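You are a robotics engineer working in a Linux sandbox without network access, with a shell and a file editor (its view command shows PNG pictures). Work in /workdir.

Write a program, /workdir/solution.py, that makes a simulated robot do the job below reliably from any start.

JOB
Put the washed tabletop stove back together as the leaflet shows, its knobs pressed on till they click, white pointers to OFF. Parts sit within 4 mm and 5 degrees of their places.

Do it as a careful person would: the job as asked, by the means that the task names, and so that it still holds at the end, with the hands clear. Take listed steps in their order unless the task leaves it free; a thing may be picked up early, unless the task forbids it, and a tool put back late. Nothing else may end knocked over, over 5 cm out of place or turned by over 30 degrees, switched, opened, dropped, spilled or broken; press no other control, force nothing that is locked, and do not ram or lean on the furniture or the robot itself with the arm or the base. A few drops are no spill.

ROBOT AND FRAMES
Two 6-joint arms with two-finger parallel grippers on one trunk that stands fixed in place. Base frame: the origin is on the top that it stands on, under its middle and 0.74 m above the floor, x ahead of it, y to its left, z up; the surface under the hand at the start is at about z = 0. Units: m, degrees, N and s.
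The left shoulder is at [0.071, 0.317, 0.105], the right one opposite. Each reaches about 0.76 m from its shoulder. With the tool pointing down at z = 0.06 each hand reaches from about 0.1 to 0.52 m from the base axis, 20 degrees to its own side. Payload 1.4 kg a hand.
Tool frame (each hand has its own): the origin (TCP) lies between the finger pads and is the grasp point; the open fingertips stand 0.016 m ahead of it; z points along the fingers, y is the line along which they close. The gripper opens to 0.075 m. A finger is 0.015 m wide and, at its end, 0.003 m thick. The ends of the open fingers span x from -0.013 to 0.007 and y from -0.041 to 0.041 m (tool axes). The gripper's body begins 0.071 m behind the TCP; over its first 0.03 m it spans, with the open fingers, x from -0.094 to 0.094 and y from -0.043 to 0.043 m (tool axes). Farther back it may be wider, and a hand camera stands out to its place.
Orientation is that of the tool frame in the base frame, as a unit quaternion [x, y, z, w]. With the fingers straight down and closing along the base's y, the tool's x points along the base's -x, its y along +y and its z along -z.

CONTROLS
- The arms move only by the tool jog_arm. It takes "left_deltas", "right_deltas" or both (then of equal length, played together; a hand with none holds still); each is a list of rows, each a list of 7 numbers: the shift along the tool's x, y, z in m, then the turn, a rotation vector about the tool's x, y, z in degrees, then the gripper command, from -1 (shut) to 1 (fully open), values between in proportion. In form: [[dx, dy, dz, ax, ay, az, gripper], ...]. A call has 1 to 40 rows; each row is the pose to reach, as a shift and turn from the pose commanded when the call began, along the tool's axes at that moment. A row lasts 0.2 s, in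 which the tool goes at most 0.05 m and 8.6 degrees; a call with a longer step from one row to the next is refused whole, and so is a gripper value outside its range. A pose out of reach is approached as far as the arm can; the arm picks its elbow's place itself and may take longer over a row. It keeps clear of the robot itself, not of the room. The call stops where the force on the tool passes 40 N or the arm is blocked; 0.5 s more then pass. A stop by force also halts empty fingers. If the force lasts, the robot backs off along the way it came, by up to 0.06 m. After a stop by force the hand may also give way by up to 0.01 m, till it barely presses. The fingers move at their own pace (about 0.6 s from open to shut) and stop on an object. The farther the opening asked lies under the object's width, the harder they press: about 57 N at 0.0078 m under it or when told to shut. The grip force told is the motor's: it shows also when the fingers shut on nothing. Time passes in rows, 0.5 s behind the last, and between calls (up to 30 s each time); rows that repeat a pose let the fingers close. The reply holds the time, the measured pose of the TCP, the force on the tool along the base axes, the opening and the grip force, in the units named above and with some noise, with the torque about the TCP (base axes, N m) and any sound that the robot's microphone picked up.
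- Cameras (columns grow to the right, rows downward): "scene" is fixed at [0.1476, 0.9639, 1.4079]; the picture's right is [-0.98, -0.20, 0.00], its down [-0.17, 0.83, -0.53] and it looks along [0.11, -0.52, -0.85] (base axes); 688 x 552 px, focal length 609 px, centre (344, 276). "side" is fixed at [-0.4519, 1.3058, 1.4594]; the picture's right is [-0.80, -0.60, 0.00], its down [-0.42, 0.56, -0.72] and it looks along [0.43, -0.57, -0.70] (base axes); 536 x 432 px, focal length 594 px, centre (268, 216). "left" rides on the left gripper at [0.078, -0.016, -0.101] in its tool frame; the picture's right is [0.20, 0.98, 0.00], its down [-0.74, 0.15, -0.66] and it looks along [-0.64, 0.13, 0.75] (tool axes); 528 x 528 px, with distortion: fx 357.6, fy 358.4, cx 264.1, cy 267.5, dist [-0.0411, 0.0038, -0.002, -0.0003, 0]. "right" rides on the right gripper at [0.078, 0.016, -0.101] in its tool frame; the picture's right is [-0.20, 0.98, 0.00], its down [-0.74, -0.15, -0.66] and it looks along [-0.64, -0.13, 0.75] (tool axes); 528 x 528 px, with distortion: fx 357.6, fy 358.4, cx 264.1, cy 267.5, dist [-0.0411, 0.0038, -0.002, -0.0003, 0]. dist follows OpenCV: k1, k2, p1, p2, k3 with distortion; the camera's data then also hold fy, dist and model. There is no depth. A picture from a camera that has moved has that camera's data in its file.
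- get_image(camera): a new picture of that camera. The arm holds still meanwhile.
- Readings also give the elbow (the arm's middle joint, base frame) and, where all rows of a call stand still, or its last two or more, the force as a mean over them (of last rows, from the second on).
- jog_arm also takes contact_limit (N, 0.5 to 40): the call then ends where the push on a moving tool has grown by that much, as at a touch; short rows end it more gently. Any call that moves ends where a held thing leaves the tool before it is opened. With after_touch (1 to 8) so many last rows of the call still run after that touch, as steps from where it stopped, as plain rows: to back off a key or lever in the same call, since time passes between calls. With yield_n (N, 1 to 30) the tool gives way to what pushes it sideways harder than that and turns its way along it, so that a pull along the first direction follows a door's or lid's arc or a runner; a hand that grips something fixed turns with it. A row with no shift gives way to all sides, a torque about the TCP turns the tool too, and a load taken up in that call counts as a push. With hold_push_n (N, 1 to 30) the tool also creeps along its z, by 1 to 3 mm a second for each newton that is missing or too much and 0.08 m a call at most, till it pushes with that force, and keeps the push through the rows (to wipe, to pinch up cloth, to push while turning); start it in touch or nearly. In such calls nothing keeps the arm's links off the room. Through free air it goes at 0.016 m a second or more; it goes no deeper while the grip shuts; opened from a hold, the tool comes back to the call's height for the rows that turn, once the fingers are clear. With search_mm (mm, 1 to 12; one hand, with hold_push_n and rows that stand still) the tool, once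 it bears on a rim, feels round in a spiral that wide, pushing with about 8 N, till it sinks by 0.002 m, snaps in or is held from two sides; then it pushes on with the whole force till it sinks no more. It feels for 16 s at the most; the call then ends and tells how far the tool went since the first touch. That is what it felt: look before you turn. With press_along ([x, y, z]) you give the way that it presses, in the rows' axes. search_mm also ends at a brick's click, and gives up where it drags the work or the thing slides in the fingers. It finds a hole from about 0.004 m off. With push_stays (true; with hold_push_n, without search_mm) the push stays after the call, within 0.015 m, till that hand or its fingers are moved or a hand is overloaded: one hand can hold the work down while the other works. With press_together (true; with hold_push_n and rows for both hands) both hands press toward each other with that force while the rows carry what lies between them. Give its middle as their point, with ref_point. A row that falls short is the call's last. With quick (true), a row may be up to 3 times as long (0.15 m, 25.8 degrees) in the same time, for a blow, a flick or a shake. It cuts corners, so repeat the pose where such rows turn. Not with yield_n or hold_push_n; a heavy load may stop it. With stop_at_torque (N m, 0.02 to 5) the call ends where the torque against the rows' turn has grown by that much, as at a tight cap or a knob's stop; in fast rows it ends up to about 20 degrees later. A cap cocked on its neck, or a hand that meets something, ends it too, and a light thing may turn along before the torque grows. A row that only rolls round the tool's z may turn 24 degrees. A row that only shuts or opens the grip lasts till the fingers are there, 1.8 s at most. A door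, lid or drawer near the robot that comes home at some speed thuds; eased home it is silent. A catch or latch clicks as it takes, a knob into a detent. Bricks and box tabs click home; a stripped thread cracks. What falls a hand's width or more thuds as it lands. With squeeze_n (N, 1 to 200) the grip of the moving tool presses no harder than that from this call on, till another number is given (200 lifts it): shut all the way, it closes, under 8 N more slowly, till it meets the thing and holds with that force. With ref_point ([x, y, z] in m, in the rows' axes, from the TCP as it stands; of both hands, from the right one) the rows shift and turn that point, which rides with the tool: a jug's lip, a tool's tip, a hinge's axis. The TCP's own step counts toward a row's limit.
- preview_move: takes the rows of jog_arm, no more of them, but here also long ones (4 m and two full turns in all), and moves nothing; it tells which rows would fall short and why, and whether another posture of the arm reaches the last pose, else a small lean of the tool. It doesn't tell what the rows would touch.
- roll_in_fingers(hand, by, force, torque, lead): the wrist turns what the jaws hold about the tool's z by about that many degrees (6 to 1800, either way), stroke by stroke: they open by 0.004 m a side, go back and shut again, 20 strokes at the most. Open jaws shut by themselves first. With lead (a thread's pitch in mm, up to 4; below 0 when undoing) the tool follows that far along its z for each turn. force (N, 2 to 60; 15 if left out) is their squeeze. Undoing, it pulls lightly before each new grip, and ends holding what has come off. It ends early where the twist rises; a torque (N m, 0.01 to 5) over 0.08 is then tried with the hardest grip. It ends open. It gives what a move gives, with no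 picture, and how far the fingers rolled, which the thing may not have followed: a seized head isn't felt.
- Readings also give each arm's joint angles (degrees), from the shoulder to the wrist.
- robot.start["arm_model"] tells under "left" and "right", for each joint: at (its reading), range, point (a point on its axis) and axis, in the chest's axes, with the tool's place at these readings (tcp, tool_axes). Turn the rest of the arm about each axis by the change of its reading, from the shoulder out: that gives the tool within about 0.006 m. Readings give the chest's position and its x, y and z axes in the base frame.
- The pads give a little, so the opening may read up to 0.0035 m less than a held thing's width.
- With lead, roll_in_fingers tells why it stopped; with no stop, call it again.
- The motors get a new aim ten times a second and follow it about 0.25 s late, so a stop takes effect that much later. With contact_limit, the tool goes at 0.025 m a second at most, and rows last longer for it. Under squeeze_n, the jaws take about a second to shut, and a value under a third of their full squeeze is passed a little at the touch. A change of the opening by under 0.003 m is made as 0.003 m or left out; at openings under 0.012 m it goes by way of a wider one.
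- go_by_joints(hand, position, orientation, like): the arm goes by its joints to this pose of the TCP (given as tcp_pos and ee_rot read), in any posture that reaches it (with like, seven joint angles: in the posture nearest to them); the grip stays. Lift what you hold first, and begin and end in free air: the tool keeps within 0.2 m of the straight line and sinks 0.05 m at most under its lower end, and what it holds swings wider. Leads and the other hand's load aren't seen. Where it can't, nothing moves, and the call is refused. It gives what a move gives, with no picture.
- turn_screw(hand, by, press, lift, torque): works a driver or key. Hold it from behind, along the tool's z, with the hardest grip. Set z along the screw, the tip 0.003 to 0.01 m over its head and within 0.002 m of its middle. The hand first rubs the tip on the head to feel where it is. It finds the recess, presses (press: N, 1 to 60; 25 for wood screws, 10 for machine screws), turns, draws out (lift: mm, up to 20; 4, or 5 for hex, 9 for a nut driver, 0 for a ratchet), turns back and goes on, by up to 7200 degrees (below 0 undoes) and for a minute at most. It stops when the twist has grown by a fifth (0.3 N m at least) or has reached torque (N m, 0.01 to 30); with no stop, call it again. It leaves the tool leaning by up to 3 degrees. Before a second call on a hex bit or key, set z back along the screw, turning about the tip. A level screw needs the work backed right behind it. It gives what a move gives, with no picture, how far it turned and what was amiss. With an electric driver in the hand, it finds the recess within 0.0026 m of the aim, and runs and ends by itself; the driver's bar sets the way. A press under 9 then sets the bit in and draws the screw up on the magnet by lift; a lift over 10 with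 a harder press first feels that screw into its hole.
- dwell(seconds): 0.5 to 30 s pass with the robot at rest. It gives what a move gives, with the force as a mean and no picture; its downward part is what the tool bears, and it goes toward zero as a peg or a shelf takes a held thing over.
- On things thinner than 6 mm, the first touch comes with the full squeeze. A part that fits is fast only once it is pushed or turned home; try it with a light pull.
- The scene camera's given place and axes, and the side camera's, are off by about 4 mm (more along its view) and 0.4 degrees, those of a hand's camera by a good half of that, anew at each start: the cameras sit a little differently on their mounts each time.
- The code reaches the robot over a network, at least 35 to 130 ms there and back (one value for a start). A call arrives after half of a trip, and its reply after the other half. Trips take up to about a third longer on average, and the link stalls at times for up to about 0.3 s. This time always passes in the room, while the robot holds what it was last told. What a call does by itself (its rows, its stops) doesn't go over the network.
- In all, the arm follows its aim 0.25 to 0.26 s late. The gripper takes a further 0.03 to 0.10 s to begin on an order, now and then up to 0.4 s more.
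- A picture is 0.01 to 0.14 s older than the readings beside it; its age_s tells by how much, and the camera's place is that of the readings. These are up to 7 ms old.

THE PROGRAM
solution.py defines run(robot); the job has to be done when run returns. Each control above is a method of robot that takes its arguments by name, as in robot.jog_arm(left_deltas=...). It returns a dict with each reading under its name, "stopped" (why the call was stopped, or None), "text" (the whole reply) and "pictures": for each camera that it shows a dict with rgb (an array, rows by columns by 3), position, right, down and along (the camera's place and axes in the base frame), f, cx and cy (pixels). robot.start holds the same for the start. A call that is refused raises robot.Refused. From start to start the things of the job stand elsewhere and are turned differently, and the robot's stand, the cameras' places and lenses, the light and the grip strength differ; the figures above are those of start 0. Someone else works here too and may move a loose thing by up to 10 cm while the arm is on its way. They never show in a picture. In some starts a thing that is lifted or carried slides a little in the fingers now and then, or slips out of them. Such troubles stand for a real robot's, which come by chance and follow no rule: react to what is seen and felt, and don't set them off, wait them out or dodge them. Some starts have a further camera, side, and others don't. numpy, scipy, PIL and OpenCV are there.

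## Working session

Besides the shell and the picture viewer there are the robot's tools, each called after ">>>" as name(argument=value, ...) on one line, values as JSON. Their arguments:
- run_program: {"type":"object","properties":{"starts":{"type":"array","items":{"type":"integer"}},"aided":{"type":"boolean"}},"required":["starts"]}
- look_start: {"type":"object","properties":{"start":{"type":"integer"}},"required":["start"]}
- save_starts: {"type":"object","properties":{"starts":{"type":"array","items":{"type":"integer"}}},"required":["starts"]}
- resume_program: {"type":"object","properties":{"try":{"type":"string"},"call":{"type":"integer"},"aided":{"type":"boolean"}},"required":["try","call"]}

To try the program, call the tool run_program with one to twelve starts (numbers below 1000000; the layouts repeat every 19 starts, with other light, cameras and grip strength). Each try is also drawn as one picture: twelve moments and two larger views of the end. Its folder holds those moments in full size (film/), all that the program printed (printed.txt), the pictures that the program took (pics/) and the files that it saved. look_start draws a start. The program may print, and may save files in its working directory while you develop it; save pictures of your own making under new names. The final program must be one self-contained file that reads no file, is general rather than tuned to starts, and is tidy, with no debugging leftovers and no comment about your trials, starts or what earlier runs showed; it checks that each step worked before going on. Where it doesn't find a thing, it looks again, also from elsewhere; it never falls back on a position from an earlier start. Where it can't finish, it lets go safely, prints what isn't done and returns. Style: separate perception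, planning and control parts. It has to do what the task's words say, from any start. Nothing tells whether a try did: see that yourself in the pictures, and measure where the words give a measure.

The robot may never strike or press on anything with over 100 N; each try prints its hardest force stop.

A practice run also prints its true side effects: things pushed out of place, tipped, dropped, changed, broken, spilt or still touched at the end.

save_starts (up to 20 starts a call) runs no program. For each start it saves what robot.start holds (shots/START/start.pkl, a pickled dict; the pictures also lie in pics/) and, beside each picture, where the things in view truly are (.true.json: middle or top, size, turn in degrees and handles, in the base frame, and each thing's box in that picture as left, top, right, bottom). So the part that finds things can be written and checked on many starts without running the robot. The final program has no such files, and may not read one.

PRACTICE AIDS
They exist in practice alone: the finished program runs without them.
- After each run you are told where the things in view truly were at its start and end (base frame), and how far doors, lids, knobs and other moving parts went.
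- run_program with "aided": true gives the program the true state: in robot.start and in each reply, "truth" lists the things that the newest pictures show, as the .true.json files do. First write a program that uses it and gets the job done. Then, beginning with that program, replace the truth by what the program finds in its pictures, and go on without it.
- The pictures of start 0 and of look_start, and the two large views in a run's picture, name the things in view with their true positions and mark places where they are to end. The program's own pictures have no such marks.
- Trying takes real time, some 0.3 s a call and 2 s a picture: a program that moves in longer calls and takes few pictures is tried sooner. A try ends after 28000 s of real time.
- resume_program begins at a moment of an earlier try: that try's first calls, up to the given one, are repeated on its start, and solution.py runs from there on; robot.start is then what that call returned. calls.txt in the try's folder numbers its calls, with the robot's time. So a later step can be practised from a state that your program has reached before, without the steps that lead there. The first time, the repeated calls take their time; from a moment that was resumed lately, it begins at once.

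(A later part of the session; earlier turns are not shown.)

```bash
cd /workdir; ls; cat build.sh; wc -l src/*; cat tail4.py; cat dev.py; cat ed.py
```

```text
__pycache__
build.sh
cal1.pkl
cal1.py
cal2.py
cal3.py
cal4.pkl
cal4.py
cal5.pkl
cal5.py
cal_004_start0.pkl
cal_004_start11.pkl
det.py
det2.py
dev.py
dims.py
ed.py
exp.py
extra_knobs.pkl
kin.py
lib.py
m0.py
m1.py
m2.pkl
m2.py
m3.py
meas.py
mont.py
o1.txt
o2.txt
pics
plan.py
runs
shots
solution.py
src
start0
t.py
tail1.py
tail2.py
tail3.py
tail4.py
v
vis.py
#!/bin/bash
# build.sh [tail files]: solution.py from src, with optional dev tails
cd /workdir; cat src/[a-z]_*.py "$@" > solution.py; python3 -m py_compile solution.py && wc -l solution.py
   185 src/a_base.py
   238 src/b_models.py
   402 src/c_vision.py
   299 src/d_parts.py
   163 src/e_motion.py
   185 src/f_grasps.py
   138 src/g_control.py
   245 src/h_task.py
   296 src/i_job.py
  2151 total
def run(robot):
    robot=_Log(robot); t0=_tm.process_time(); job=Assembly(robot); w=job.shop; np.set_printoptions(precision=1,suppress=True,linewidth=150)
    out=open('dev.txt','w'); real=print
    def pr(*a):
        real('%3d'%robot.n,*a,file=out,flush=True)
        if not str(a[0]).startswith(' '): real(robot.n,*a)
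    globals()['print']=pr
    _instrument(robot,job)
    try:
        job.prepare(); print(' lacking',[k.name for k in w.lacking(KINDS)],len(w.things))
        job.build()
    except Exception: print(_tb.format_exc(limit=-2))
    print('cpu',round(_tm.process_time()-t0),'clock',robot.clock)


# ---------------------------------------------------------------- dev logging
import pickle as _pk, time as _tm, sys as _sys, traceback as _tb
class _Log:
    def __init__(s, r):
        s.r = r; s.start = r.start; s.Refused = r.Refused; s.f = open('log.pk', 'wb'); s.n = 0; s.truth = r.start.get('truth'); s.put('start', {}, r.start); s.clock = 0
    def put(s, name, kw, rep):
        d = dict(rep); d['pictures'] = {k: {**p, 'rgb': cv2.imencode('.png', p['rgb'])[1]} for k, p in rep.get('pictures', {}).items()}
        _pk.dump((name, kw, d), s.f); s.f.flush()
    def note(s, name, **kw): _pk.dump(('note', name, kw), s.f); s.f.flush()
    def __getattr__(s, name):
        def call(**kw):
            try: rep = getattr(s.r, name)(**kw)
            except s.r.Refused as e: print('REFUSED', name, str(e)[:200]); _pk.dump(('refused', kw, str(e)), s.f); raise
            s.n += 1; s.put(name, kw, rep); s.truth = rep.get('truth', s.truth); s.clock = rep.get('clock', s.clock)
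            if rep.get('stopped'): print('  STOP', s.n, rep['stopped'])
            return rep
        return call
def _instrument(robot,job):
    w=job.shop; g=globals(); pic=w.picture; trk=g['track']; reh=Arm.rehearse; run_=Arm.run
    def picture(arm,*a,**k):
        v=pic(arm,*a,**k); v.n=robot.n; robot.note('view',frame=v.frame,arm=arm.name,width=arm.width,mount=w.model(arm).mount,tool=w.tool(arm),stove=w.stove,n=robot.n,tag=_sys._getframe(1).f_code.co_name,things=[(t.kind.name,t.frame,t.seat) for t in w.things]); return v
    def track(view,kind,frame,*a,**k):
        r=trk(view,kind,frame,*a,**k); robot.note('track',n=view.n,kind=kind.name,prior=frame,frame=r.frame,score=r.score,tag=_sys._getframe(1).f_code.co_name); return r
    def run(s,rows,**k):
        r=run_(s,rows,**k); robot.note('run',n=robot.n,arm=s.name,last=np.array(rows)[-1],q=s.q,tag=_sys._getframe(1).f_code.co_name); return r
    def rehearse(s,path,gate,tol,*a):
        robot.note('rehearse',n=robot.n,arm=s.name,path=path,gate=gate,tol=tol); return reh(s,path,gate,tol,*a)
    w.picture=picture; g['track']=track; Arm.rehearse=rehearse; Arm.run=run
def sub(f,a,b,n=1):
    f=[x for x in __import__('glob').glob('/workdir/src/%s_*.py'%f)][0] if len(f)==1 else f
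    s=open(f).read(); assert s.count(a)>=1,(f,a); open(f,'w').write(s.replace(a,b) if n==0 else s.replace(a,b,n))
def cut(f,a,b,new):
    f=[x for x in __import__('glob').glob('/workdir/src/%s_*.py'%f)][0] if len(f)==1 else f
    s=open(f).read(); i=s.index(a); j=s.index(b,i+1) if b else len(s); open(f,'w').write(s[:i]+new+s[j:])
```

```bash
cd /workdir; cat src/a_base.py src/b_models.py
```

```text
"""Reassemble the tabletop stove with two arms.

Sections: geometry, models, perception, planning, control, task.
Lengths are in metres, angles in radians, poses are 4x4 matrices.
"""
import dataclasses
import functools

import cv2
import numpy as np
from scipy.spatial.transform import Rotation

cv2.setNumThreads(1)

# ======================================================================
# Geometry
# ======================================================================
MM = 0.001
DEG = np.pi / 180
UP = np.array([0.0, 0.0, 1.0])
SIDE = {"left": 1, "right": -1}


def axis_rotation(axis, angle):
    """Rotation matrices about a coordinate axis; angle may be an array."""
    angle = np.asarray(angle, float)
    i, j = (axis + 1) % 3, (axis + 2) % 3
    rot = np.zeros(angle.shape + (3, 3))
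    rot[..., axis, axis] = 1
    rot[..., i, i] = rot[..., j, j] = np.cos(angle)
    rot[..., j, i] = np.sin(angle)
    rot[..., i, j] = -rot[..., j, i]
    return rot


def rot_x(angle):
    return axis_rotation(0, angle)


def rot_y(angle):
    return axis_rotation(1, angle)


def rot_z(angle):
    return axis_rotation(2, angle)


def pose(rot=np.eye(3), pos=(0, 0, 0)):
    rot, pos = np.asarray(rot, float), np.asarray(pos, float)
    out = np.zeros(np.broadcast_shapes(rot.shape[:-2], pos.shape[:-1]) + (4, 4))
    out[..., :3, :3], out[..., :3, 3], out[..., 3, 3] = rot, pos, 1
    return out


def shift(x=0.0, y=0.0, z=0.0):
    return pose(pos=(x, y, z))


def inv(frame):
    rot = np.swapaxes(frame[..., :3, :3], -1, -2)
    return pose(rot, -(rot @ frame[..., :3, 3:])[..., 0])


def apply(frame, points):
    """Points (n, 3) taken through one pose or through a stack of poses."""
    return np.asarray(points) @ np.swapaxes(frame[..., :3, :3], -1, -2) + (
        frame[:3, 3] if frame.ndim == 2 else frame[..., None, :3, 3])


def from_vector(vector):
    """Pose from a shift and a rotation vector."""
    vector = np.array(vector, float)
    return pose(Rotation.from_rotvec(vector[..., 3:]).as_matrix(), vector[..., :3])


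def to_vector(frame):
    turn = Rotation.from_matrix(frame[..., :3, :3]).as_rotvec()
    return np.concatenate([frame[..., :3, 3], turn], -1)


def norm(vectors):
    return np.linalg.norm(vectors, axis=-1)


def unit(vectors):
    return vectors / np.maximum(norm(vectors)[..., None], 1e-12)


def wrap(angle, period=2 * np.pi):
    return (angle + period / 2) % period - period / 2


def yaw_of(frame):
    return np.arctan2(frame[1, 0] - frame[0, 1], frame[0, 0] + frame[1, 1])


def tilt_of(frame):
    return np.arccos(np.clip(frame[2, 2], -1, 1))


def tool_rotation(yaw, lean):
    """Fingers down, leaning forward by lean towards the compass direction yaw."""
    return rot_z(yaw) @ rot_y(-np.asarray(lean)) @ np.diag([-1.0, 1.0, -1.0])


class Shape:
    """A union of upright tubes (r_in, r_out, z0, z1) and boxes (yaw, x0, x1, y0, y1, z0, z1)."""

    def __init__(self, tubes=(), boxes=()):
        self.tubes = np.array(tubes, float).reshape(-1, 4) * MM
        boxes = np.array(boxes, float).reshape(-1, 7)
        self.turns = rot_z(boxes[:, 0] * DEG)
        self.low, self.high = boxes[:, 1::2] * MM, boxes[:, 2::2] * MM
        reach = [np.hypot(r, max(abs(a), abs(b))) for _, r, a, b in self.tubes]
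        self.reach = max(reach + list(norm(np.maximum(abs(self.low), abs(self.high)))))

    def distance(self, points):
        """Signed distance of the points from the surface."""
        best = np.full(points.shape[:-1], np.inf)
        radial = np.hypot(points[..., 0], points[..., 1])
        for r_in, r_out, z0, z1 in self.tubes:
            a = np.maximum(radial - r_out, r_in - radial) if r_in else radial - r_out
            b = np.maximum(points[..., 2] - z1, z0 - points[..., 2])
            outer = np.hypot(np.maximum(a, 0), np.maximum(b, 0))
            best = np.minimum(best, outer + np.minimum(np.maximum(a, b), 0))
        for turn, low, high in zip(self.turns, self.low, self.high):
            gap = abs(points @ turn - (low + high) / 2) - (high - low) / 2
            best = np.minimum(best, norm(np.maximum(gap, 0)) + np.minimum(gap.max(-1), 0))
        return best

    def hit(self, eye, rays):
        """For rays eye + t * ray, the first t inside the shape (inf where they miss)."""
        rays = np.where(abs(rays) < 1e-9, 1e-9, rays)
        best = np.full(len(rays), np.inf)
        a = rays[:, 0] ** 2 + rays[:, 1] ** 2
        mid = -(rays[:, :2] @ eye[:2]) / a
        near = mid ** 2 - eye[:2] @ eye[:2] / a
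        for r_in, r_out, z0, z1 in self.tubes:
            t0, t1 = (z0 - eye[2]) / rays[:, 2], (z1 - eye[2]) / rays[:, 2]
            outer = np.sqrt(np.maximum(near + r_out ** 2 / a, 0))
            inner = np.sqrt(np.maximum(near + r_in ** 2 / a, 0))
            enter = np.maximum(np.minimum(t0, t1), mid - outer)
            enter = np.where(abs(enter - mid) < inner, mid + inner, enter)
            leave = np.minimum(np.maximum(t0, t1), mid + outer)
            best = np.where((enter < leave) & (leave > 0), np.minimum(best, enter), best)
        for turn, low, high in zip(self.turns, self.low, self.high):
            origin, along = eye @ turn, rays @ turn + 1e-12
            t0, t1 = (low - origin) / along, (high - origin) / along
            enter, leave = np.minimum(t0, t1).max(1), np.maximum(t0, t1).min(1)
            best = np.where((enter < leave) & (leave > 0), np.minimum(best, enter), best)
        return best

    def edges(self, eye, step, like=None):
        """Points and tangents on all edges, and on the tubes' outlines as seen from eye."""
        like = like or self
        points, tangents = [], []

        def add_line(a, b, length):
            count = max(1, int(length / step))
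            points.append(a + np.outer((np.arange(count) + 0.5) / count, b - a))
            tangents.append(np.tile(unit(b - a), (count, 1)))

        for (r_in, r_out, z0, z1), size in zip(self.tubes, like.tubes):
            for radius, nominal in ((r_in, size[0]), (r_out, size[1])):
                if nominal > 0:
                    angle = np.linspace(0, 2 * np.pi, int(2 * np.pi * nominal / step), False)
                    c, s = np.cos(angle), np.sin(angle)
                    for z in (z0, z1) if size[3] - size[2] > 2.5 * MM else (z1,):
                        points.append(np.stack([radius * c, radius * s, 0 * c + z], 1))
                        tangents.append(np.stack([-s, c, 0 * c], 1))
            spread = np.arccos(min(1.0, r_out / max(norm(eye[:2]), 1e-6)))
            for angle in np.arctan2(eye[1], eye[0]) + np.array([-spread, spread]):
                foot = np.array([r_out * np.cos(angle), r_out * np.sin(angle), z0])
                add_line(foot, foot + UP * (z1 - z0), size[3] - size[2])
        for turn, low, high, size in zip(self.turns, self.low, self.high, like.high - like.low):
            for axis in np.nonzero(size > step)[0]:
                for corner in range(4):
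                    a = low.copy()
                    for bit in (0, 1):
                        if corner >> bit & 1:
                            a[(axis + 1 + bit) % 3] = high[(axis + 1 + bit) % 3]
                    b = a.copy()
                    b[axis] = high[axis]
                    add_line(turn @ a, turn @ b, size[axis])
        return np.vstack(points), np.vstack(tangents)


# ======================================================================
# Models: the arms, the stove and its parts
# ======================================================================
JOINT_LOW = np.array([-148, -88, 18, -88, -88, -118]) * DEG
JOINT_HIGH = np.array([148, 118, 175, 88, 88, 118]) * DEG
SHOULDER_OFFSET, UPPER_ARM, WRIST_LINK = 0.02, 0.264, 0.0742
FOREARM = np.array([-0.0604, 0.0, 0.2449])
HAND = np.array([0.044, 0.0, 0.1665])
FULL_OPENING = 0.075
# A finger from its tip backwards: tool z, x of its back edge, thickness.
FINGER = np.array([[16, -5, 2], [8, -11, 3.5], [0, -17, 5], [-10, -28, 6.5], [-20, -40, 11],
                   [-30, -57, 15], [-40, -80, 19], [-55, -98, 24], [-71, -98, 24]]) * MM
FINGER_FRONT = 6 * MM
FINGERTIPS = np.array([[5.7, 39.6, 16], [5.7, -39.6, 16]]) * MM


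def arm_base(side):
    return np.array([0.06, 0.3 * side, 0.105])


def chain(side, q):
    """Tool pose, and a point on and the direction of each joint axis."""
    q = np.moveaxis(np.asarray(q, float), -1, 0)
    turret = rot_z(q[0])
    upper = turret @ rot_y(q[1])
    fore = upper @ rot_y(q[2])
    wrist = fore @ rot_y(q[3])
    hand = wrist @ rot_x(q[4]) @ rot_z(q[5])
    shoulder = arm_base(side) + turret[..., 0] * SHOULDER_OFFSET
    elbow = shoulder + upper[..., 2] * UPPER_ARM
    pitch = elbow + fore @ FOREARM
    swivel = pitch + wrist[..., 2] * WRIST_LINK
    points = [0 * shoulder + arm_base(side), shoulder, elbow, pitch, swivel, swivel]
    axes = [turret[..., 2]] + [turret[..., 1]] * 3 + [wrist[..., 0], hand[..., 2]]
    return pose(hand, swivel + hand @ HAND), np.stack(points, -2), np.stack(axes, -2)


def forward(side, q):
    return chain(side, q)[0]


def inverse(side, tool):
    """Joint angles for tool poses; NaN where a pose is out of reach."""
    swivel = tool[..., :3, 3] - tool[..., :3, :3] @ HAND - arm_base(side)
    turret = np.arctan2(swivel[..., 1], swivel[..., 0])
    rest = rot_z(-turret) @ tool[..., :3, :3]
    pitch = np.arctan2(rest[..., 0, 2], rest[..., 2, 2]) % (2 * np.pi)
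    out = norm(swivel[..., :2]) - SHOULDER_OFFSET - WRIST_LINK * np.sin(pitch)
    up = swivel[..., 2] - WRIST_LINK * np.cos(pitch)
    fore = norm(FOREARM)
    cosine = (out ** 2 + up ** 2 - UPPER_ARM ** 2 - fore ** 2) / (2 * UPPER_ARM * fore)
    bend = np.arccos(np.where(abs(cosine) <= 1, cosine, np.nan))
    shoulder = np.arctan2(out, up) - np.arctan2(fore * np.sin(bend), UPPER_ARM + fore * cosine)
    elbow = bend + np.arctan2(-FOREARM[0], FOREARM[2])
    return np.stack([turret, shoulder, elbow, pitch - shoulder - elbow,
                     np.arcsin(np.clip(-rest[..., 1, 2], -1, 1)),
                     np.arctan2(rest[..., 1, 0], rest[..., 1, 1])], -1)


def joint_room(q):
    """How far a posture is from a joint limit or from having its wrist over the base; negative beyond."""
    upper, fore, wrist = np.moveaxis(np.cumsum(q[..., 1:4], -1), -1, 0)
    out = (SHOULDER_OFFSET + UPPER_ARM * np.sin(upper) + FOREARM[0] * np.cos(fore)
           + FOREARM[2] * np.sin(fore) + WRIST_LINK * np.sin(wrist))
    room = np.minimum(q - JOINT_LOW, JOINT_HIGH - q).min(-1)
    return np.nan_to_num(np.minimum(room, (out - 0.06) / 0.3), nan=-1.0)


def gravity_torque(side, q):
    tool, points, axes = chain(side, q)
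    masses = [(1, 1.3, (points[..., 1, :] + points[..., 2, :]) / 2),
              (2, 1.0, (points[..., 2, :] + points[..., 3, :]) / 2),
              (3, 0.4, points[..., 4, :]),
              (5, 0.7, points[..., 4, :] + tool[..., :3, :3] @ [0.01, 0, 0.06])]
    return sum((np.cross(centre[..., None, :] - points, -9.81 * mass * UP) * axes).sum(-1)
               * (np.arange(6) <= link) for link, mass, centre in masses)


class ArmModel:
    """Where hand and camera really are for given joint readings.

    Its errors: base shift and tilt (5), joint zeros (6), joint flex per N m (6), camera mount (6).
    """
    USUAL = np.r_[0.012, 0, -0.002, 0, -0.8 * DEG, np.array([0, 0, -0.4, 2.5, 0.8, 1]) * DEG,
                  np.array([0, 0.06, 0.19, 0.53, 1.8, 3.8]) * DEG, np.zeros(6)]
    SPREAD = np.r_[0.012, 0.005, 0.005, 0.3 * DEG, 0.7 * DEG,
                   np.array([0.8, 0.6, 0.8, 2.5, 2, 2.5]) * DEG,
                   np.array([0.01, 0.04, 0.08, 0.3, 0.8, 1.5]) * DEG, 0.002, 0.002, 0.0035, [0.2 * DEG] * 3]

    def __init__(self, side, mount, errors=USUAL):
        self.side, self.nominal_mount, self.errors = side, mount, np.array(errors)
        foot = shift(*arm_base(side))
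        self.base = foot @ from_vector(np.r_[errors[:5], 0]) @ inv(foot)
        self.mount = mount @ from_vector(errors[17:])

    def bend(self, q):
        return self.errors[5:11] + self.errors[11:17] * gravity_torque(self.side, q)

    def tool(self, q):
        return self.base @ forward(self.side, q + self.bend(q))

    def joints(self, tool):
        q = inverse(self.side, inv(self.base) @ tool)
        return q - self.bend(q - self.errors[5:11])

    def camera(self, q, read_camera):
        mount = inv(forward(self.side, q)) @ read_camera
        return self.tool(q) @ mount @ inv(self.nominal_mount) @ self.mount


def finger_points(opening, sign, across=2):
    """Points on the inner and outer face of one finger."""
    return np.array([[x, sign * (opening / 2 + y), z] for z, back, thickness in FINGER
                     for x in np.linspace(back, FINGER_FRONT, across) for y in (0, thickness)])


# The stove's frame: middle of its top plate, x to the back, z up.
PLATE_HEIGHT, PLATE_DEPTH, PLATE_WIDTH = 0.056, 0.2012, 0.452
BURNER_PITCH, BURNER_X, STEM_X, CLIP_X = 0.1456, 0.018, -0.0783, 0.0936
BURNERS = {"large": 1, "small": 0, "medium": -1}
POSTS = {size: Shape([(0, 18.5, 0, 12), (bore, bore + 1.75, 12, 22)])
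         for size, bore in (("large", 13.95), ("small", 6.35), ("medium", 9.7))}
STEM = Shape([(0, 11, 0, 2.9), (0, 2.9, 2.9, 10.6)])
CLIP = Shape(boxes=[(0, -5.8, -2.1, -14.3, 11.5, 0, 24.8), (0, 2.1, 5.8, -14.3, 11.5, 0, 24.8),
                    (0, -5.8, 5.8, 11.5, 15.4, 0, 24.8)])
CASING = Shape(boxes=[(0, -105, 105, -230, 230, -56, 0)])
FITTINGS = ([(POSTS[size], shift(BURNER_X, k * BURNER_PITCH)) for size, k in BURNERS.items()]
            + [(STEM, shift(STEM_X, k * BURNER_PITCH)) for k in BURNERS.values()]
            + [(CLIP, shift(CLIP_X, 0.19)), (CLIP, pose(rot_z(np.pi), (CLIP_X, -0.19, 0)))])


def oval(centre, width, height):
    angle = np.linspace(0, 2 * np.pi, 25)
    return np.c_[centre + width * np.cos(angle), height * np.sin(angle)]


# The words round each stem: their place beside it, and their strokes in mm as one reads them.
WORDS = {
    "HI": ((0.0, 0.0312), [[(-5.45, -4.85), (-5.45, 4.85)], [(0.97, -4.85), (0.97, 4.85)],
                           [(-5.45, 0), (0.97, 0)], [(5.45, -4.85), (5.45, 4.85)]]),
    "LO": ((0.0, -0.0311), [[(-7.3, -4.85), (-7.3, 4), (-1.45, 4)], oval(3.7, 3.7, 4.1)]),
    "OFF": ((0.0279, 0.0002), [oval(-7.3, 3.3, 3.6), [(-0.97, 4.35), (-0.97, -3.5), (4.2, -3.5)],
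                               [(-0.97, 0.2), (3.9, 0.2)], [(6.4, 0.2), (11.35, 0.2)],
                               [(6.4, 4.35), (6.4, -3.5), (11.65, -3.5)]]),
}
LETTERING = [(word, np.array([STEM_X + x, k * BURNER_PITCH + y, 0.0]))
             for k in (-1, 0, 1) for word, ((x, y), _) in WORDS.items()]

# The leaflet leans back somewhere behind the stove; the camera pole stands between the arms' feet.
LEAFLET = (Shape(boxes=[(0, 0, 200, -206, 206, -20, 350)]), pose(rot_y(20 * DEG), (0.135, 0, -PLATE_HEIGHT)))
TRUNK = [(Shape([(0, 55, 0, 900)]), np.eye(4))] + [
    (Shape([(0, 40, -105, 0)], [(0, -37, 37, -100, 100, -105, -88)]), shift(*arm_base(side))) for side in (1, -1)]
# The arms keep to the table round the stove: beyond it are walls and the window sill.
BOUNDS = Shape(boxes=[(0, -900, 900, -1000, -745, -100, 900), (0, -900, 900, 850, 1000, -100, 900),
                      (0, 375, 900, -900, 900, -100, 900)])
BOARD_HEIGHT = 0.01


def fixtures(stove):
    """Shapes and poses of all that stays where it is."""
    middle = shift(*stove[:3, 3])
    return ([(CASING, stove), (LEAFLET[0], middle @ LEAFLET[1]), (BOUNDS, middle)] + TRUNK
            + [(shape, stove @ place) for shape, place in FITTINGS])


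@dataclasses.dataclass(eq=False)
class Kind:
    """A sort of part. Its frame has the origin in the middle of its underside, z up."""
    name: str
    family: str
    shape: Shape
    radius: float
    height: float
    turns: int      # it looks the same so many times in a full turn; 0 for round parts
    seats: list     # its places in the stove's frame
    lead: float     # how far above its seat it first meets what guides it
    guide: tuple = None     # the shape that it goes onto, and that shape's pose from the seat

    @property
    def stops_on_seats(self):
        """Whether it is too large for the free parts of the plate, so that it must wait on another seat."""
        return self.family in ("bowl", "support")

    @property
    def face(self):
        """Points on the top of its first tube."""
        r_in, r_out, _, top = self.shape.tubes[0]
        radius = (r_in + r_out) / 2 if r_in else 0.75 * r_out
        return rot_z(np.arange(16) * np.pi / 8) @ [radius, 0, top]


def burner_seats(z, x=BURNER_X, sizes=BURNERS):
    return [shift(x, BURNERS[size] * BURNER_PITCH, z) for size in sizes]


BOWL = Kind("drip bowl", "bowl", Shape([(21.4, 50, 0, 3), (50, 52, 3, 14)]),
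            0.052, 0.014, 0, burner_seats(0), 0.012)
RINGS = [Kind(size + " flame ring", "ring", Shape([(bore, radius, 0, 17)]),
              radius * MM, 0.017, 0, burner_seats(0.012, sizes=[size]), 0.010, (POSTS[size], shift(z=-0.012)))
         for size, bore, radius in (("large", 17.5, 28.6), ("small", 10, 19.15), ("medium", 13.45, 23.6))]
COVERS = [Kind(size + " flame cover", "cover", Shape([(0, radius, 6, 13.1), (0, spigot, 0, 6)]),
               radius * MM, 0.014, 0, burner_seats(0.023, sizes=[size]), 0.006, (ring.shape, shift(z=-0.011)))
          for ring, size, spigot, radius in zip(RINGS, BURNERS, (16, 8.3, 12), (30, 20.5, 25))]
SUPPORT = Kind("pot support", "support",
               Shape([(53.5, 59.9, 0, 11.6)], [(yaw, *box) for yaw in (45, 135, 225, 315) for box in (
                   (55, 62, -2.6, 2.6, 11.6, 34.2), (34.5, 62, -2.6, 2.6, 34.2, 44.5))]),
               0.063, 0.045, 4, burner_seats(0), 0.014)
GUARD = Kind("wind guard", "guard",
             Shape(boxes=[(0, -1, 1, -200, 200, 0, 67), (0, -4, 4, -200, 200, 67, 75)]),
             0.2, 0.075, 2, [shift(CLIP_X)], 0.025)
POINTER = (0, 1.9, 13.8, -1.7, 1.7, 25, 25.5)
KNOB = Kind("knob", "knob", Shape([(0, 16.1, 0, 8.9)], [(0, -14.6, 14.6, -5.4, 5.4, 8.9, 25), POINTER]),
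            0.016, 0.026, 1, burner_seats(0.003, STEM_X), 0.0095, (STEM, shift(z=-0.003)))
HOME = 0.003    # a part that stops higher than this over its seat has caught on something
STEPS = [[BOWL], RINGS, COVERS, [SUPPORT], [GUARD], [KNOB]]
KINDS = [kind for step in STEPS for kind in step]


@functools.lru_cache(None)
def outline(kind):
    return kind.shape.edges(np.array([1.0, 0, 0]), min(0.012, kind.radius / 2))[0]


@dataclasses.dataclass(eq=False)
class Thing:
    """A part that has been seen."""
    kind: Kind
    frame: np.ndarray
    score: float = 0.0
    range: float = 0.0      # from how far it was seen
    seat: int = None        # which of its kind's seats it has been put on
    doubtful: bool = False  # it may no longer be where it was seen

    @property
    def middle(self):
        return apply(self.frame, UP * self.kind.height / 2)
```

```bash
cd /workdir; cat src/c_vision.py
```

```text
# ======================================================================
# Perception
# ======================================================================
def camera_pose(picture):
    u, _, vt = np.linalg.svd(np.array([picture["right"], picture["down"], picture["along"]]).T)
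    return pose(u @ vt, picture["position"])


class Lens:
    """A camera's projection, and the pixels that the hand which carries it leaves free."""

    def __init__(self, picture, mount=None, opening=FULL_OPENING):
        self.size = np.array(picture["rgb"].shape[1::-1])
        self.focal = np.array([picture["f"], picture.get("fy", picture["f"])], float)
        self.centre = np.array([picture["cx"], picture["cy"]], float)
        self.bend = np.array(picture.get("dist", np.zeros(5)), float)
        free = np.ones(self.size[::-1], np.uint8)
        if mount is not None:
            housing = [[x, y, -0.062] for x in (-0.1, 0.008) for y in (-0.12, 0.12)]
            for corners in (finger_points(opening, 1), finger_points(opening, -1), housing):
                pixels = self.pixels(apply(inv(mount), corners)).astype(np.int32)
                cv2.fillConvexPoly(free, cv2.convexHull(pixels), 0)
            free = cv2.erode(free, cv2.getStructuringElement(cv2.MORPH_ELLIPSE, (11, 11)))
        self.room = cv2.distanceTransform(np.pad(free, 1), cv2.DIST_L2, 3)[1:-1, 1:-1]
        self.room[[0, -1], :] = self.room[:, [0, -1]] = 0

    def pixels(self, local):
        flat = np.clip(local[..., :2] / np.maximum(local[..., 2:], 1e-3), -2, 2)
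        x, y = flat[..., 0], flat[..., 1]
        r = x * x + y * y
        k1, k2, p1, p2, k3 = self.bend
        gain = 1 + r * (k1 + r * (k2 + r * k3))
        return np.stack([x * gain + 2 * p1 * x * y + p2 * (r + 2 * x * x),
                         y * gain + p1 * (r + 2 * y * y) + 2 * p2 * x * y], -1) * self.focal + self.centre

    def lookup(self, table, pixels):
        index = np.clip(np.nan_to_num(pixels) + 0.5, 0, self.size - 1).astype(int)
        return table[index[..., 1], index[..., 0]]

    def shows(self, local, margin=3):
        return (self.lookup(self.room, self.pixels(local)) > margin) & (local[..., 2] > 0.03)


class View:
    """A picture with the pose it was taken from."""

    def __init__(self, picture, lens, frame):
        self.rgb = np.ascontiguousarray(picture["rgb"]).astype(np.float32)
        self.lens, self.frame = lens, frame
        self.hues = None

    @property
    def eye(self):
        return self.frame[:3, 3]

    def local(self, points):
        return (points - self.eye) @ self.frame[:3, :3]

    def project(self, points):
        return self.lens.pixels(self.local(points))

    def shows(self, points, margin=3):
        return self.lens.shows(self.local(points), margin)

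    def sample(self, image, pixels):
        pixels = pixels.astype(np.float32)
        return cv2.remap(image, pixels[..., 0], pixels[..., 1], cv2.INTER_LINEAR,
                         borderMode=cv2.BORDER_REPLICATE)

    def slopes(self, points, normals):
        """How many pixels along its normal a point's image moves per metre that it shifts."""
        local = self.local(points)
        sideways = normals * self.lens.focal
        depthwise = -(sideways * local[:, :2]).sum(1) / local[:, 2]
        return np.c_[sideways, depthwise] / local[:, 2:] @ self.frame[:3, :3].T

    def normals(self, points, tangents):
        along = unit(self.project(points + 1e-4 * tangents) - self.project(points))
        return np.c_[along[:, 1], -along[:, 0]]

    def unhidden(self, points, bodies):
        """Which points none of the bodies (shape, pose) covers."""
        clear = np.ones(len(points), bool)
        rays = points - self.eye
        for shape, frame in bodies:
            near = norm(np.cross(unit(rays), frame[:3, 3] - self.eye)) < shape.reach
            if near.any():
                first = shape.hit(apply(inv(frame), self.eye), rays[near] @ frame[:3, :3])
                clear[near] &= first > 1 - 0.0015 / norm(rays[near])
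        return clear


def visible_edges(view, shape, frame, step, others=(), outline_only=False):
    """World points and image normals of those edges of a shape which the view can show.

    With outline_only, just the edges against the background, their normals pointing outwards.
    """
    eye = apply(inv(frame), view.eye)
    points, tangents = shape.edges(eye, step)
    keep = view.shows(apply(frame, points))
    points, tangents = points[keep], tangents[keep]
    rays = points - eye
    aside = unit(np.cross(rays, tangents)) * 0.0004
    depth = shape.hit(eye, np.vstack([rays, rays + aside, rays - aside])).reshape(3, -1)
    slack = 1 - 0.0013 / norm(rays)
    keep = (depth[0] > slack) & (np.maximum(depth[1], depth[2]) > slack)
    if outline_only:
        keep &= np.isinf(depth[1]) != np.isinf(depth[2])
        tangents = tangents * np.where(np.isinf(depth[1]), -1, 1)[:, None]
    points, tangents = apply(frame, points[keep]), tangents[keep] @ frame[:3, :3].T
    keep = view.unhidden(points, others)
    return points[keep], view.normals(points[keep], tangents[keep])


def profiles(view, points, normals, reach, image=None):
    """Colours, or the values of another image, along each point's normal in half-pixel steps."""
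    steps = np.arange(-reach, reach + 0.1, 0.5)
    pixels = view.project(points)[:, None] + normals[:, None] * steps[:, None]
    return view.sample(view.rgb if image is None else image, pixels), steps


def best_peak(response, steps, width):
    """Offset and height of each row's best local maximum, favouring those near the middle."""
    inner = response[:, 1:-1]
    peaks = inner * (inner >= response[:, 2:]) * (inner > response[:, :-2])
    index = (np.sqrt(np.maximum(peaks, 0)) * np.exp(-0.25 * (steps[1:-1] / width) ** 2)).argmax(1)
    rows = np.arange(len(index))
    a, b, c = (response[rows, index + k] for k in range(3))
    return steps[index + 1] + 0.25 * np.clip((a - c) / (a - 2 * b + c - 1e-6), -1, 1), peaks[rows, index]


def match_edges(view, points, normals, width):
    """Rows of (point, slope, offset in pixels, weight) for the image edges near model edges."""
    if not len(points):
        return np.zeros((0, 8))
    colours, steps = profiles(view, points, normals, np.ceil(2 * width) + 2)
    change = colours[:, 2:] - colours[:, :-2]
    grey = change.mean(2)
    response = np.sqrt(grey ** 2 + 4 * change.var(2))
    offsets, heights = best_peak(response, steps[1:-1], width)
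    return np.c_[points, view.slopes(points, normals), offsets, np.clip((heights - 2) / 6, 0, 1)]


def adjust(measure, expected, pivot, spread, widths, start=None):
    """Fit a pose to what measure(pose, width) finds, by robust Gauss-Newton steps.

    The pose may differ from the expected one by a shift and turn of the given spread in the
    pivot's frame. Returns the pose and the information that the measurements hold on those six.
    """
    prior = np.diag(1 / np.asarray(spread) ** 2)
    twist = np.zeros(6) if start is None else to_vector(inv(pivot) @ start @ inv(expected) @ pivot)
    for width in widths:
        moved = pivot @ from_vector(twist)
        found = measure(moved @ inv(pivot) @ expected, width)
        slopes, offsets = found[:, 3:6], found[:, 6]
        rows = np.c_[slopes @ pivot[:3, :3], np.cross(found[:, :3] - moved[:3, 3], slopes) @ pivot[:3, :3]]
        step, scale = np.zeros(6), 1.5 * width
        for _ in range(5):
            weights = found[:, 7] / (1 + ((offsets - rows @ step) / scale) ** 2) / (1.5 * width) ** 2
            information = rows.T @ (rows * weights[:, None])
            step = np.linalg.solve(information + prior, rows.T @ (weights * offsets) - prior @ twist)
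            scale = max(0.5 * width, 0.6 * scale)
        twist = twist + step
    return pivot @ from_vector(twist) @ inv(pivot) @ expected, information


# ----------------------------------------------------------------------
# The stove
# ----------------------------------------------------------------------
@functools.lru_cache(None)
def word_template(word, cell):
    fine = cell / MM / 8
    half = np.array([int((0.015 if word == "OFF" else 0.012) / cell), int(0.007 / cell)])
    image = np.zeros((2 * half[::-1] + 1) * 8, np.uint8)
    for stroke in WORDS[word][1]:
        line = np.round((np.array(stroke) / fine + (2 * half + 1) * 4 - 0.5) * 16).astype(np.int32)
        cv2.polylines(image, [line], False, 255, round(1.65 / fine), cv2.LINE_8, 4)
    image = cv2.resize(image.astype(np.float32), None, fx=0.125, fy=0.125, interpolation=cv2.INTER_AREA)
    return cv2.GaussianBlur(-image, (0, 0), 0.0005 / cell)


def word_likeness(view, stove, word, place, cells, cell):
    """Correlation with a word for shifts of up to so many cells, rows to -x and columns to -y."""
    template = word_template(word, cell)
    rows, columns = (np.arange(-n - cells, n + cells + 1) for n in np.array(template.shape) // 2)
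    y, x = np.meshgrid(place[1] - columns * cell, place[0] - rows * cell)
    pixels = view.project(apply(stove, np.stack([x, y, 0 * x], -1)))
    patch = view.sample(view.rgb, pixels).mean(2)
    grain = np.random.default_rng(0).normal(0, 2, patch.shape).astype(np.float32)
    likeness = cv2.matchTemplate(patch + grain, template, cv2.TM_CCOEFF_NORMED)
    middle = pixels[template.shape[0] // 2:, template.shape[1] // 2:][:len(likeness), :len(likeness)]
    return likeness * (view.lens.lookup(view.lens.room, middle) > 8)


def match_words(view, stove, width, others):
    """Two measurement rows for each word that is found near its expected place."""
    places = apply(stove, [place for _, place in LETTERING])
    cell = 0.001 if width > 3 else 0.0005
    cells = int(np.ceil(0.0022 * width / cell))
    found = [np.zeros((0, 8))]
    usable = view.unhidden(places, others) & view.shows(places, 0)
    for (word, place), point, use in zip(LETTERING, places, usable):
        if not use:
            continue
        likeness = word_likeness(view, stove, word, place, cells, cell)
        i, j = np.unravel_index(likeness.argmax(), likeness.shape)
        if likeness[i, j] < 0.68 or min(i, j) == 0 or max(i, j) == 2 * cells:
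            continue
        a, b, c = np.array([likeness[i - 1:i + 2, j], likeness[i, j - 1:j + 2]]).T
        away = (np.array([i, j]) + 0.5 * (a - c) / (a - 2 * b + c - 1e-9) - cells) * cell
        offset = view.project(point - stove[:3, :2] @ away) - view.project(point)
        twice = np.array([point, point])
        found.append(np.c_[twice, view.slopes(twice, np.eye(2)), offset, [12, 12]])
    return np.vstack(found)


def match_plate_rim(view, stove, width, others):
    """Measurement rows for the line where the white plate meets the green casing."""
    corners = np.array([[1, 1, 0], [-1, 1, 0], [-1, -1, 0], [1, -1, 0], [1, 1, 0]])
    corners = corners * [PLATE_DEPTH / 2, PLATE_WIDTH / 2, 0]
    share = np.linspace(0.03, 0.97, 45)[:, None]
    points = apply(stove, np.vstack([a + share * (b - a) for a, b in zip(corners, corners[1:])]))
    tangents = np.repeat(unit(np.diff(corners, axis=0)), len(share), 0) @ stove[:3, :3].T
    keep = view.shows(points, 6) & view.unhidden(points, others)
    if not keep.any():
        return np.zeros((0, 8))
    points, outwards = points[keep], -view.normals(points[keep], tangents[keep])
    colours, steps = profiles(view, points, outwards, np.ceil(2 * width) + 5)
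    inside, outside = np.log(colours[:, 2:-14] + 3), np.log(colours[:, 10:-6] + 3)
    greener = (outside - inside) @ [-1, 1, 0]
    drop = (colours[:, 6:-10] - colours[:, 10:-6])[..., 0]
    plausible = (np.ptp(inside, axis=2) < 0.45) * np.clip(0.5 + 4 * greener, 0, 1)
    rough, heights = best_peak(drop * plausible, steps[8:-8], 2 * width)
    near = abs(steps[8:-8] - rough[:, None]) < 1.6
    offsets, _ = best_peak(np.where(near, drop, 0), steps[8:-8], 100)
    return np.c_[points, view.slopes(points, outwards), offsets, heights > 15]


def search_stove(view, stove, reach):
    """The stove's pose shifted to where most of its words match."""
    cells, votes = int(reach / 0.001), 0
    for word, place in LETTERING:
        likeness = np.clip(word_likeness(view, stove, word, place, cells, 0.001) - 0.5, 0, 1)
        votes = votes + cv2.GaussianBlur(cv2.dilate(likeness, np.ones((13, 13))), (0, 0), 3)
    i, j = np.unravel_index(votes.argmax(), votes.shape)
    return stove @ shift((cells - i) * 0.001, (cells - j) * 0.001)


def legible_words(view, stove, others):
    places = apply(stove, [place for _, place in LETTERING])
    rays = places - view.eye
    clear = view.shows(places, 20) & view.unhidden(places, others)
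    return (clear & (-rays[:, 2] / norm(rays) ** 2 > 1.2)).sum()


def sight_stove(view, stove, doubt, others=()):
    """The stove's pose as a view shows it, the information on it, and the count of words seen.

    doubt is how far, in metres, the camera may be from where it is believed to be. The count
    is zero if too many of the words that should be legible weren't found.
    """
    def measure(frame, width):
        carry = frame @ inv(stove)
        fittings = [(shape, frame @ place) for shape, place in FITTINGS]
        covers = [(shape, carry @ place) for shape, place in others] + fittings
        found = [match_words(view, frame, width, covers)]
        counts.append(len(found[0]) // 2)
        if width < 9:
            found.append(match_plate_rim(view, frame, width, covers))
        for shape, place in fittings if width < 2.5 else ():
            if view.shows(place[:3, 3], 0):
                edges = visible_edges(view, shape, place, 0.003, covers)
                found.append(match_edges(view, *edges, width) * ([1] * 7 + [0.4]))
        return np.vstack(found)

    counts, results = [], []
    if doubt > 0.004:
        start = search_stove(view, stove, 3 * doubt)
        searches = [(start, (8, 7, 4, 2, 1.2, 1)), (start, (18, 12, 12, 7, 4, 2, 1.2, 1))]
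        searches += [(start @ pose(rot_z(turn * DEG)), (10, 10, 7, 4, 2, 1.2, 1)) for turn in (-5, 5)]
    else:
        searches = [(stove, (4, 2, 1.2, 1) if doubt > 0.0015 else (2, 1.2, 1))]
    for start, widths in searches:
        frame, information = adjust(measure, stove, view.frame, [doubt] * 3 + [4 * doubt] * 3, widths, start)
        missing = legible_words(view, frame, others) - counts[-1]
        results.append((frame, information, counts[-1] if missing <= counts[-1] // 4 else 0))
        if missing <= 0 and counts[-1] >= 5:
            break
    return max(results, key=lambda result: result[2])


def guess_stove(view):
    """Rough pose of the stove in a wide view: a pale rectangle in a green frame."""
    cell, best = 0.003, (-np.inf, None)
    x, y = np.meshgrid(np.arange(-0.1, 0.75, cell), np.arange(-0.7, 0.7, cell), indexing="ij")
    points = np.stack([x, y, 0 * x + PLATE_HEIGHT], -1)
    colours = np.log(view.sample(view.rgb, view.project(points)) + 8)
    pale = colours[..., 1:].mean(2)
    green = np.clip(colours[..., 1] - np.maximum(colours[..., 0], colours[..., 2] - 0.1), 0, 0.25)
    u, v = np.meshgrid(np.arange(-60, 61) * cell, np.arange(-95, 96) * cell, indexing="ij")
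    for yaw in np.arange(-24, 25, 2) * DEG:
        depth, across = u * np.cos(yaw) + v * np.sin(yaw), v * np.cos(yaw) - u * np.sin(yaw)
        beyond = np.maximum(abs(depth) - PLATE_DEPTH / 2, abs(across) - PLATE_WIDTH / 2)
        inner, outer = (-0.03 < beyond) & (beyond < 0), (0 < beyond) & (beyond < 0.018)
        contrast = (inner / inner.sum() - outer / outer.sum()).astype(np.float32)
        score = cv2.filter2D(pale, -1, contrast) - 5 * cv2.filter2D(green, -1, contrast)
        index = np.unravel_index(score.argmax(), score.shape)
        if score[index] > best[0]:
            best = score[index], pose(rot_z(yaw), points[index])
    return best[1]


def fingertip(view, expected):
    """The pixel of a fingertip's end if it stands out against a bright ground, else NaN."""
    u, v = np.round(expected).astype(int) - 24
    patch = view.rgb[v:v + 48, u:u + 48].mean(2)
    low, high = np.percentile(patch, 3), np.percentile(patch, 70)
    darkness = np.clip((high - patch) / max(high - low, 1), 0, 1)
    _, labels = cv2.connectedComponents((darkness > 0.55).astype(np.uint8))
    finger = (labels == np.bincount(labels[-1], minlength=2)[1:].argmax() + 1) & (labels > 0)
    top = (finger.sum(1) >= 2).argmax()
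    if high < 1.8 * low + 10 or not 4 <= top < 40 or finger[top + 4].sum() > 16:
        return np.full(2, np.nan)
    column = np.nonzero(finger[top:top + 4])[1].mean()
    cut = darkness[top - 3:top + 4, max(0, round(column) - 1):round(column) + 2].mean(1)
    return np.array([u + column, v + top + 3.5 - (cut / cut[-1]).clip(0, 1).sum()])


class Calibration:
    """Both arms' errors and the stove's pose, fitted to all sightings of stove and fingertips."""
    WORKING_POSES = pose(tool_rotation(0, np.array([0, 0.4])), [[0.25, 0, -0.03], [0.45, 0, 0]])

    def __init__(self, mounts, stove):
        self.arms = {name: ArmModel(SIDE[name], mount) for name, mount in mounts.items()}
        self.stove = self.guess = stove
        self.sightings = {name: [] for name in mounts}
        self.tips = {name: [] for name in mounts}
        self.lenses = {}

    def add_fingertips(self, name, view):
        """Note where a view has the ends of the fully open fingers."""
        self.lenses[name] = view.lens
        expected = view.lens.pixels(apply(inv(self.arms[name].nominal_mount), FINGERTIPS))
        found = np.array([fingertip(view, pixel) for pixel in expected])
        self.tips[name] += [(k, pixel) for k, pixel in enumerate(found) if np.isfinite(pixel).all()]

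    def tip_misfit(self, name, mount):
        gaps = []
        for k, point in enumerate(FINGERTIPS):
            pixels = np.array([pixel for finger, pixel in self.tips[name] if finger == k]).reshape(-1, 2)
            agree = (norm(pixels[:, None] - pixels) < 1).sum(1)
            if agree.max(initial=0) >= 2:
                gap = self.lenses[name].pixels(apply(inv(mount), point)) - pixels[agree.argmax()]
                gaps += list(gap / 0.8)
        return gaps

    def add(self, name, q, read_camera, stove_in_camera, information):
        play = np.diag([0.0003 ** 2] * 3 + [(0.09 * DEG) ** 2] * 3)
        scatter = np.linalg.inv(information + np.diag([1e2] * 3 + [10] * 3)) + play
        weight = np.linalg.cholesky(np.linalg.inv(scatter)).T
        self.sightings[name].append((q, read_camera, stove_in_camera, weight))
        self.solve()

    def misfit(self, name, errors, move):
        """Weighted residuals of one arm: six for each sighting, then its prior knowledge."""
        side = SIDE[name]
        model = ArmModel(side, self.arms[name].nominal_mount, errors)
        working = shift(*arm_base(side)) @ self.WORKING_POSES
        tip_error = model.tool(inverse(side, working))[:, :3, 3] - working[:, :3, 3] + 0.004 * UP
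        prior = np.r_[(errors - ArmModel.USUAL) / ArmModel.SPREAD, tip_error.ravel() / 0.007,
                      self.tip_misfit(name, model.mount)]
        if not self.sightings[name]:
            return np.zeros((0, 6)), prior
        q, read_camera, seen, weight = map(np.array, zip(*self.sightings[name]))
        gap = to_vector(inv(model.camera(q, read_camera)) @ self.moved(move) @ inv(seen))
        return (weight @ gap[..., None])[..., 0], prior

    def moved(self, move):
        return self.guess @ pose(rot_z(move[2]), (move[0], move[1], 0))

    def solve(self):
        count = len(ArmModel.USUAL)
        state = np.concatenate([model.errors for model in self.arms.values()]
                               + [to_vector(inv(self.guess) @ self.stove)[[0, 1, 5]]])
        for _ in range(3):
            normal = np.diag([0.0] * 2 * count + [1 / 0.03 ** 2] * 2 + [1 / 0.15 ** 2])
            gradient = normal @ state
            for k, name in enumerate(self.arms):
                own = np.r_[k * count + np.arange(count), -3, -2, -1]
                trials = state[own] + 1e-6 * np.eye(len(own) + 1, len(own), -1)
                results = [self.misfit(name, trial[:-3], trial[-3:]) for trial in trials]
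                trust = 1 / np.sqrt(1 + (results[0][0] ** 2).sum(1, keepdims=True) / 25)
                residuals = np.array([np.r_[(gaps * trust).ravel(), prior] for gaps, prior in results])
                slopes = (residuals[1:] - residuals[0]) / 1e-6
                normal[np.ix_(own, own)] += slopes @ slopes.T
                gradient[own] += slopes @ residuals[0]
            state = state - np.linalg.solve(normal, gradient)
        self.stove = self.moved(state[-3:])
        for k, (name, model) in enumerate(self.arms.items()):
            self.arms[name] = ArmModel(model.side, model.nominal_mount, state[k * count:][:count])
```

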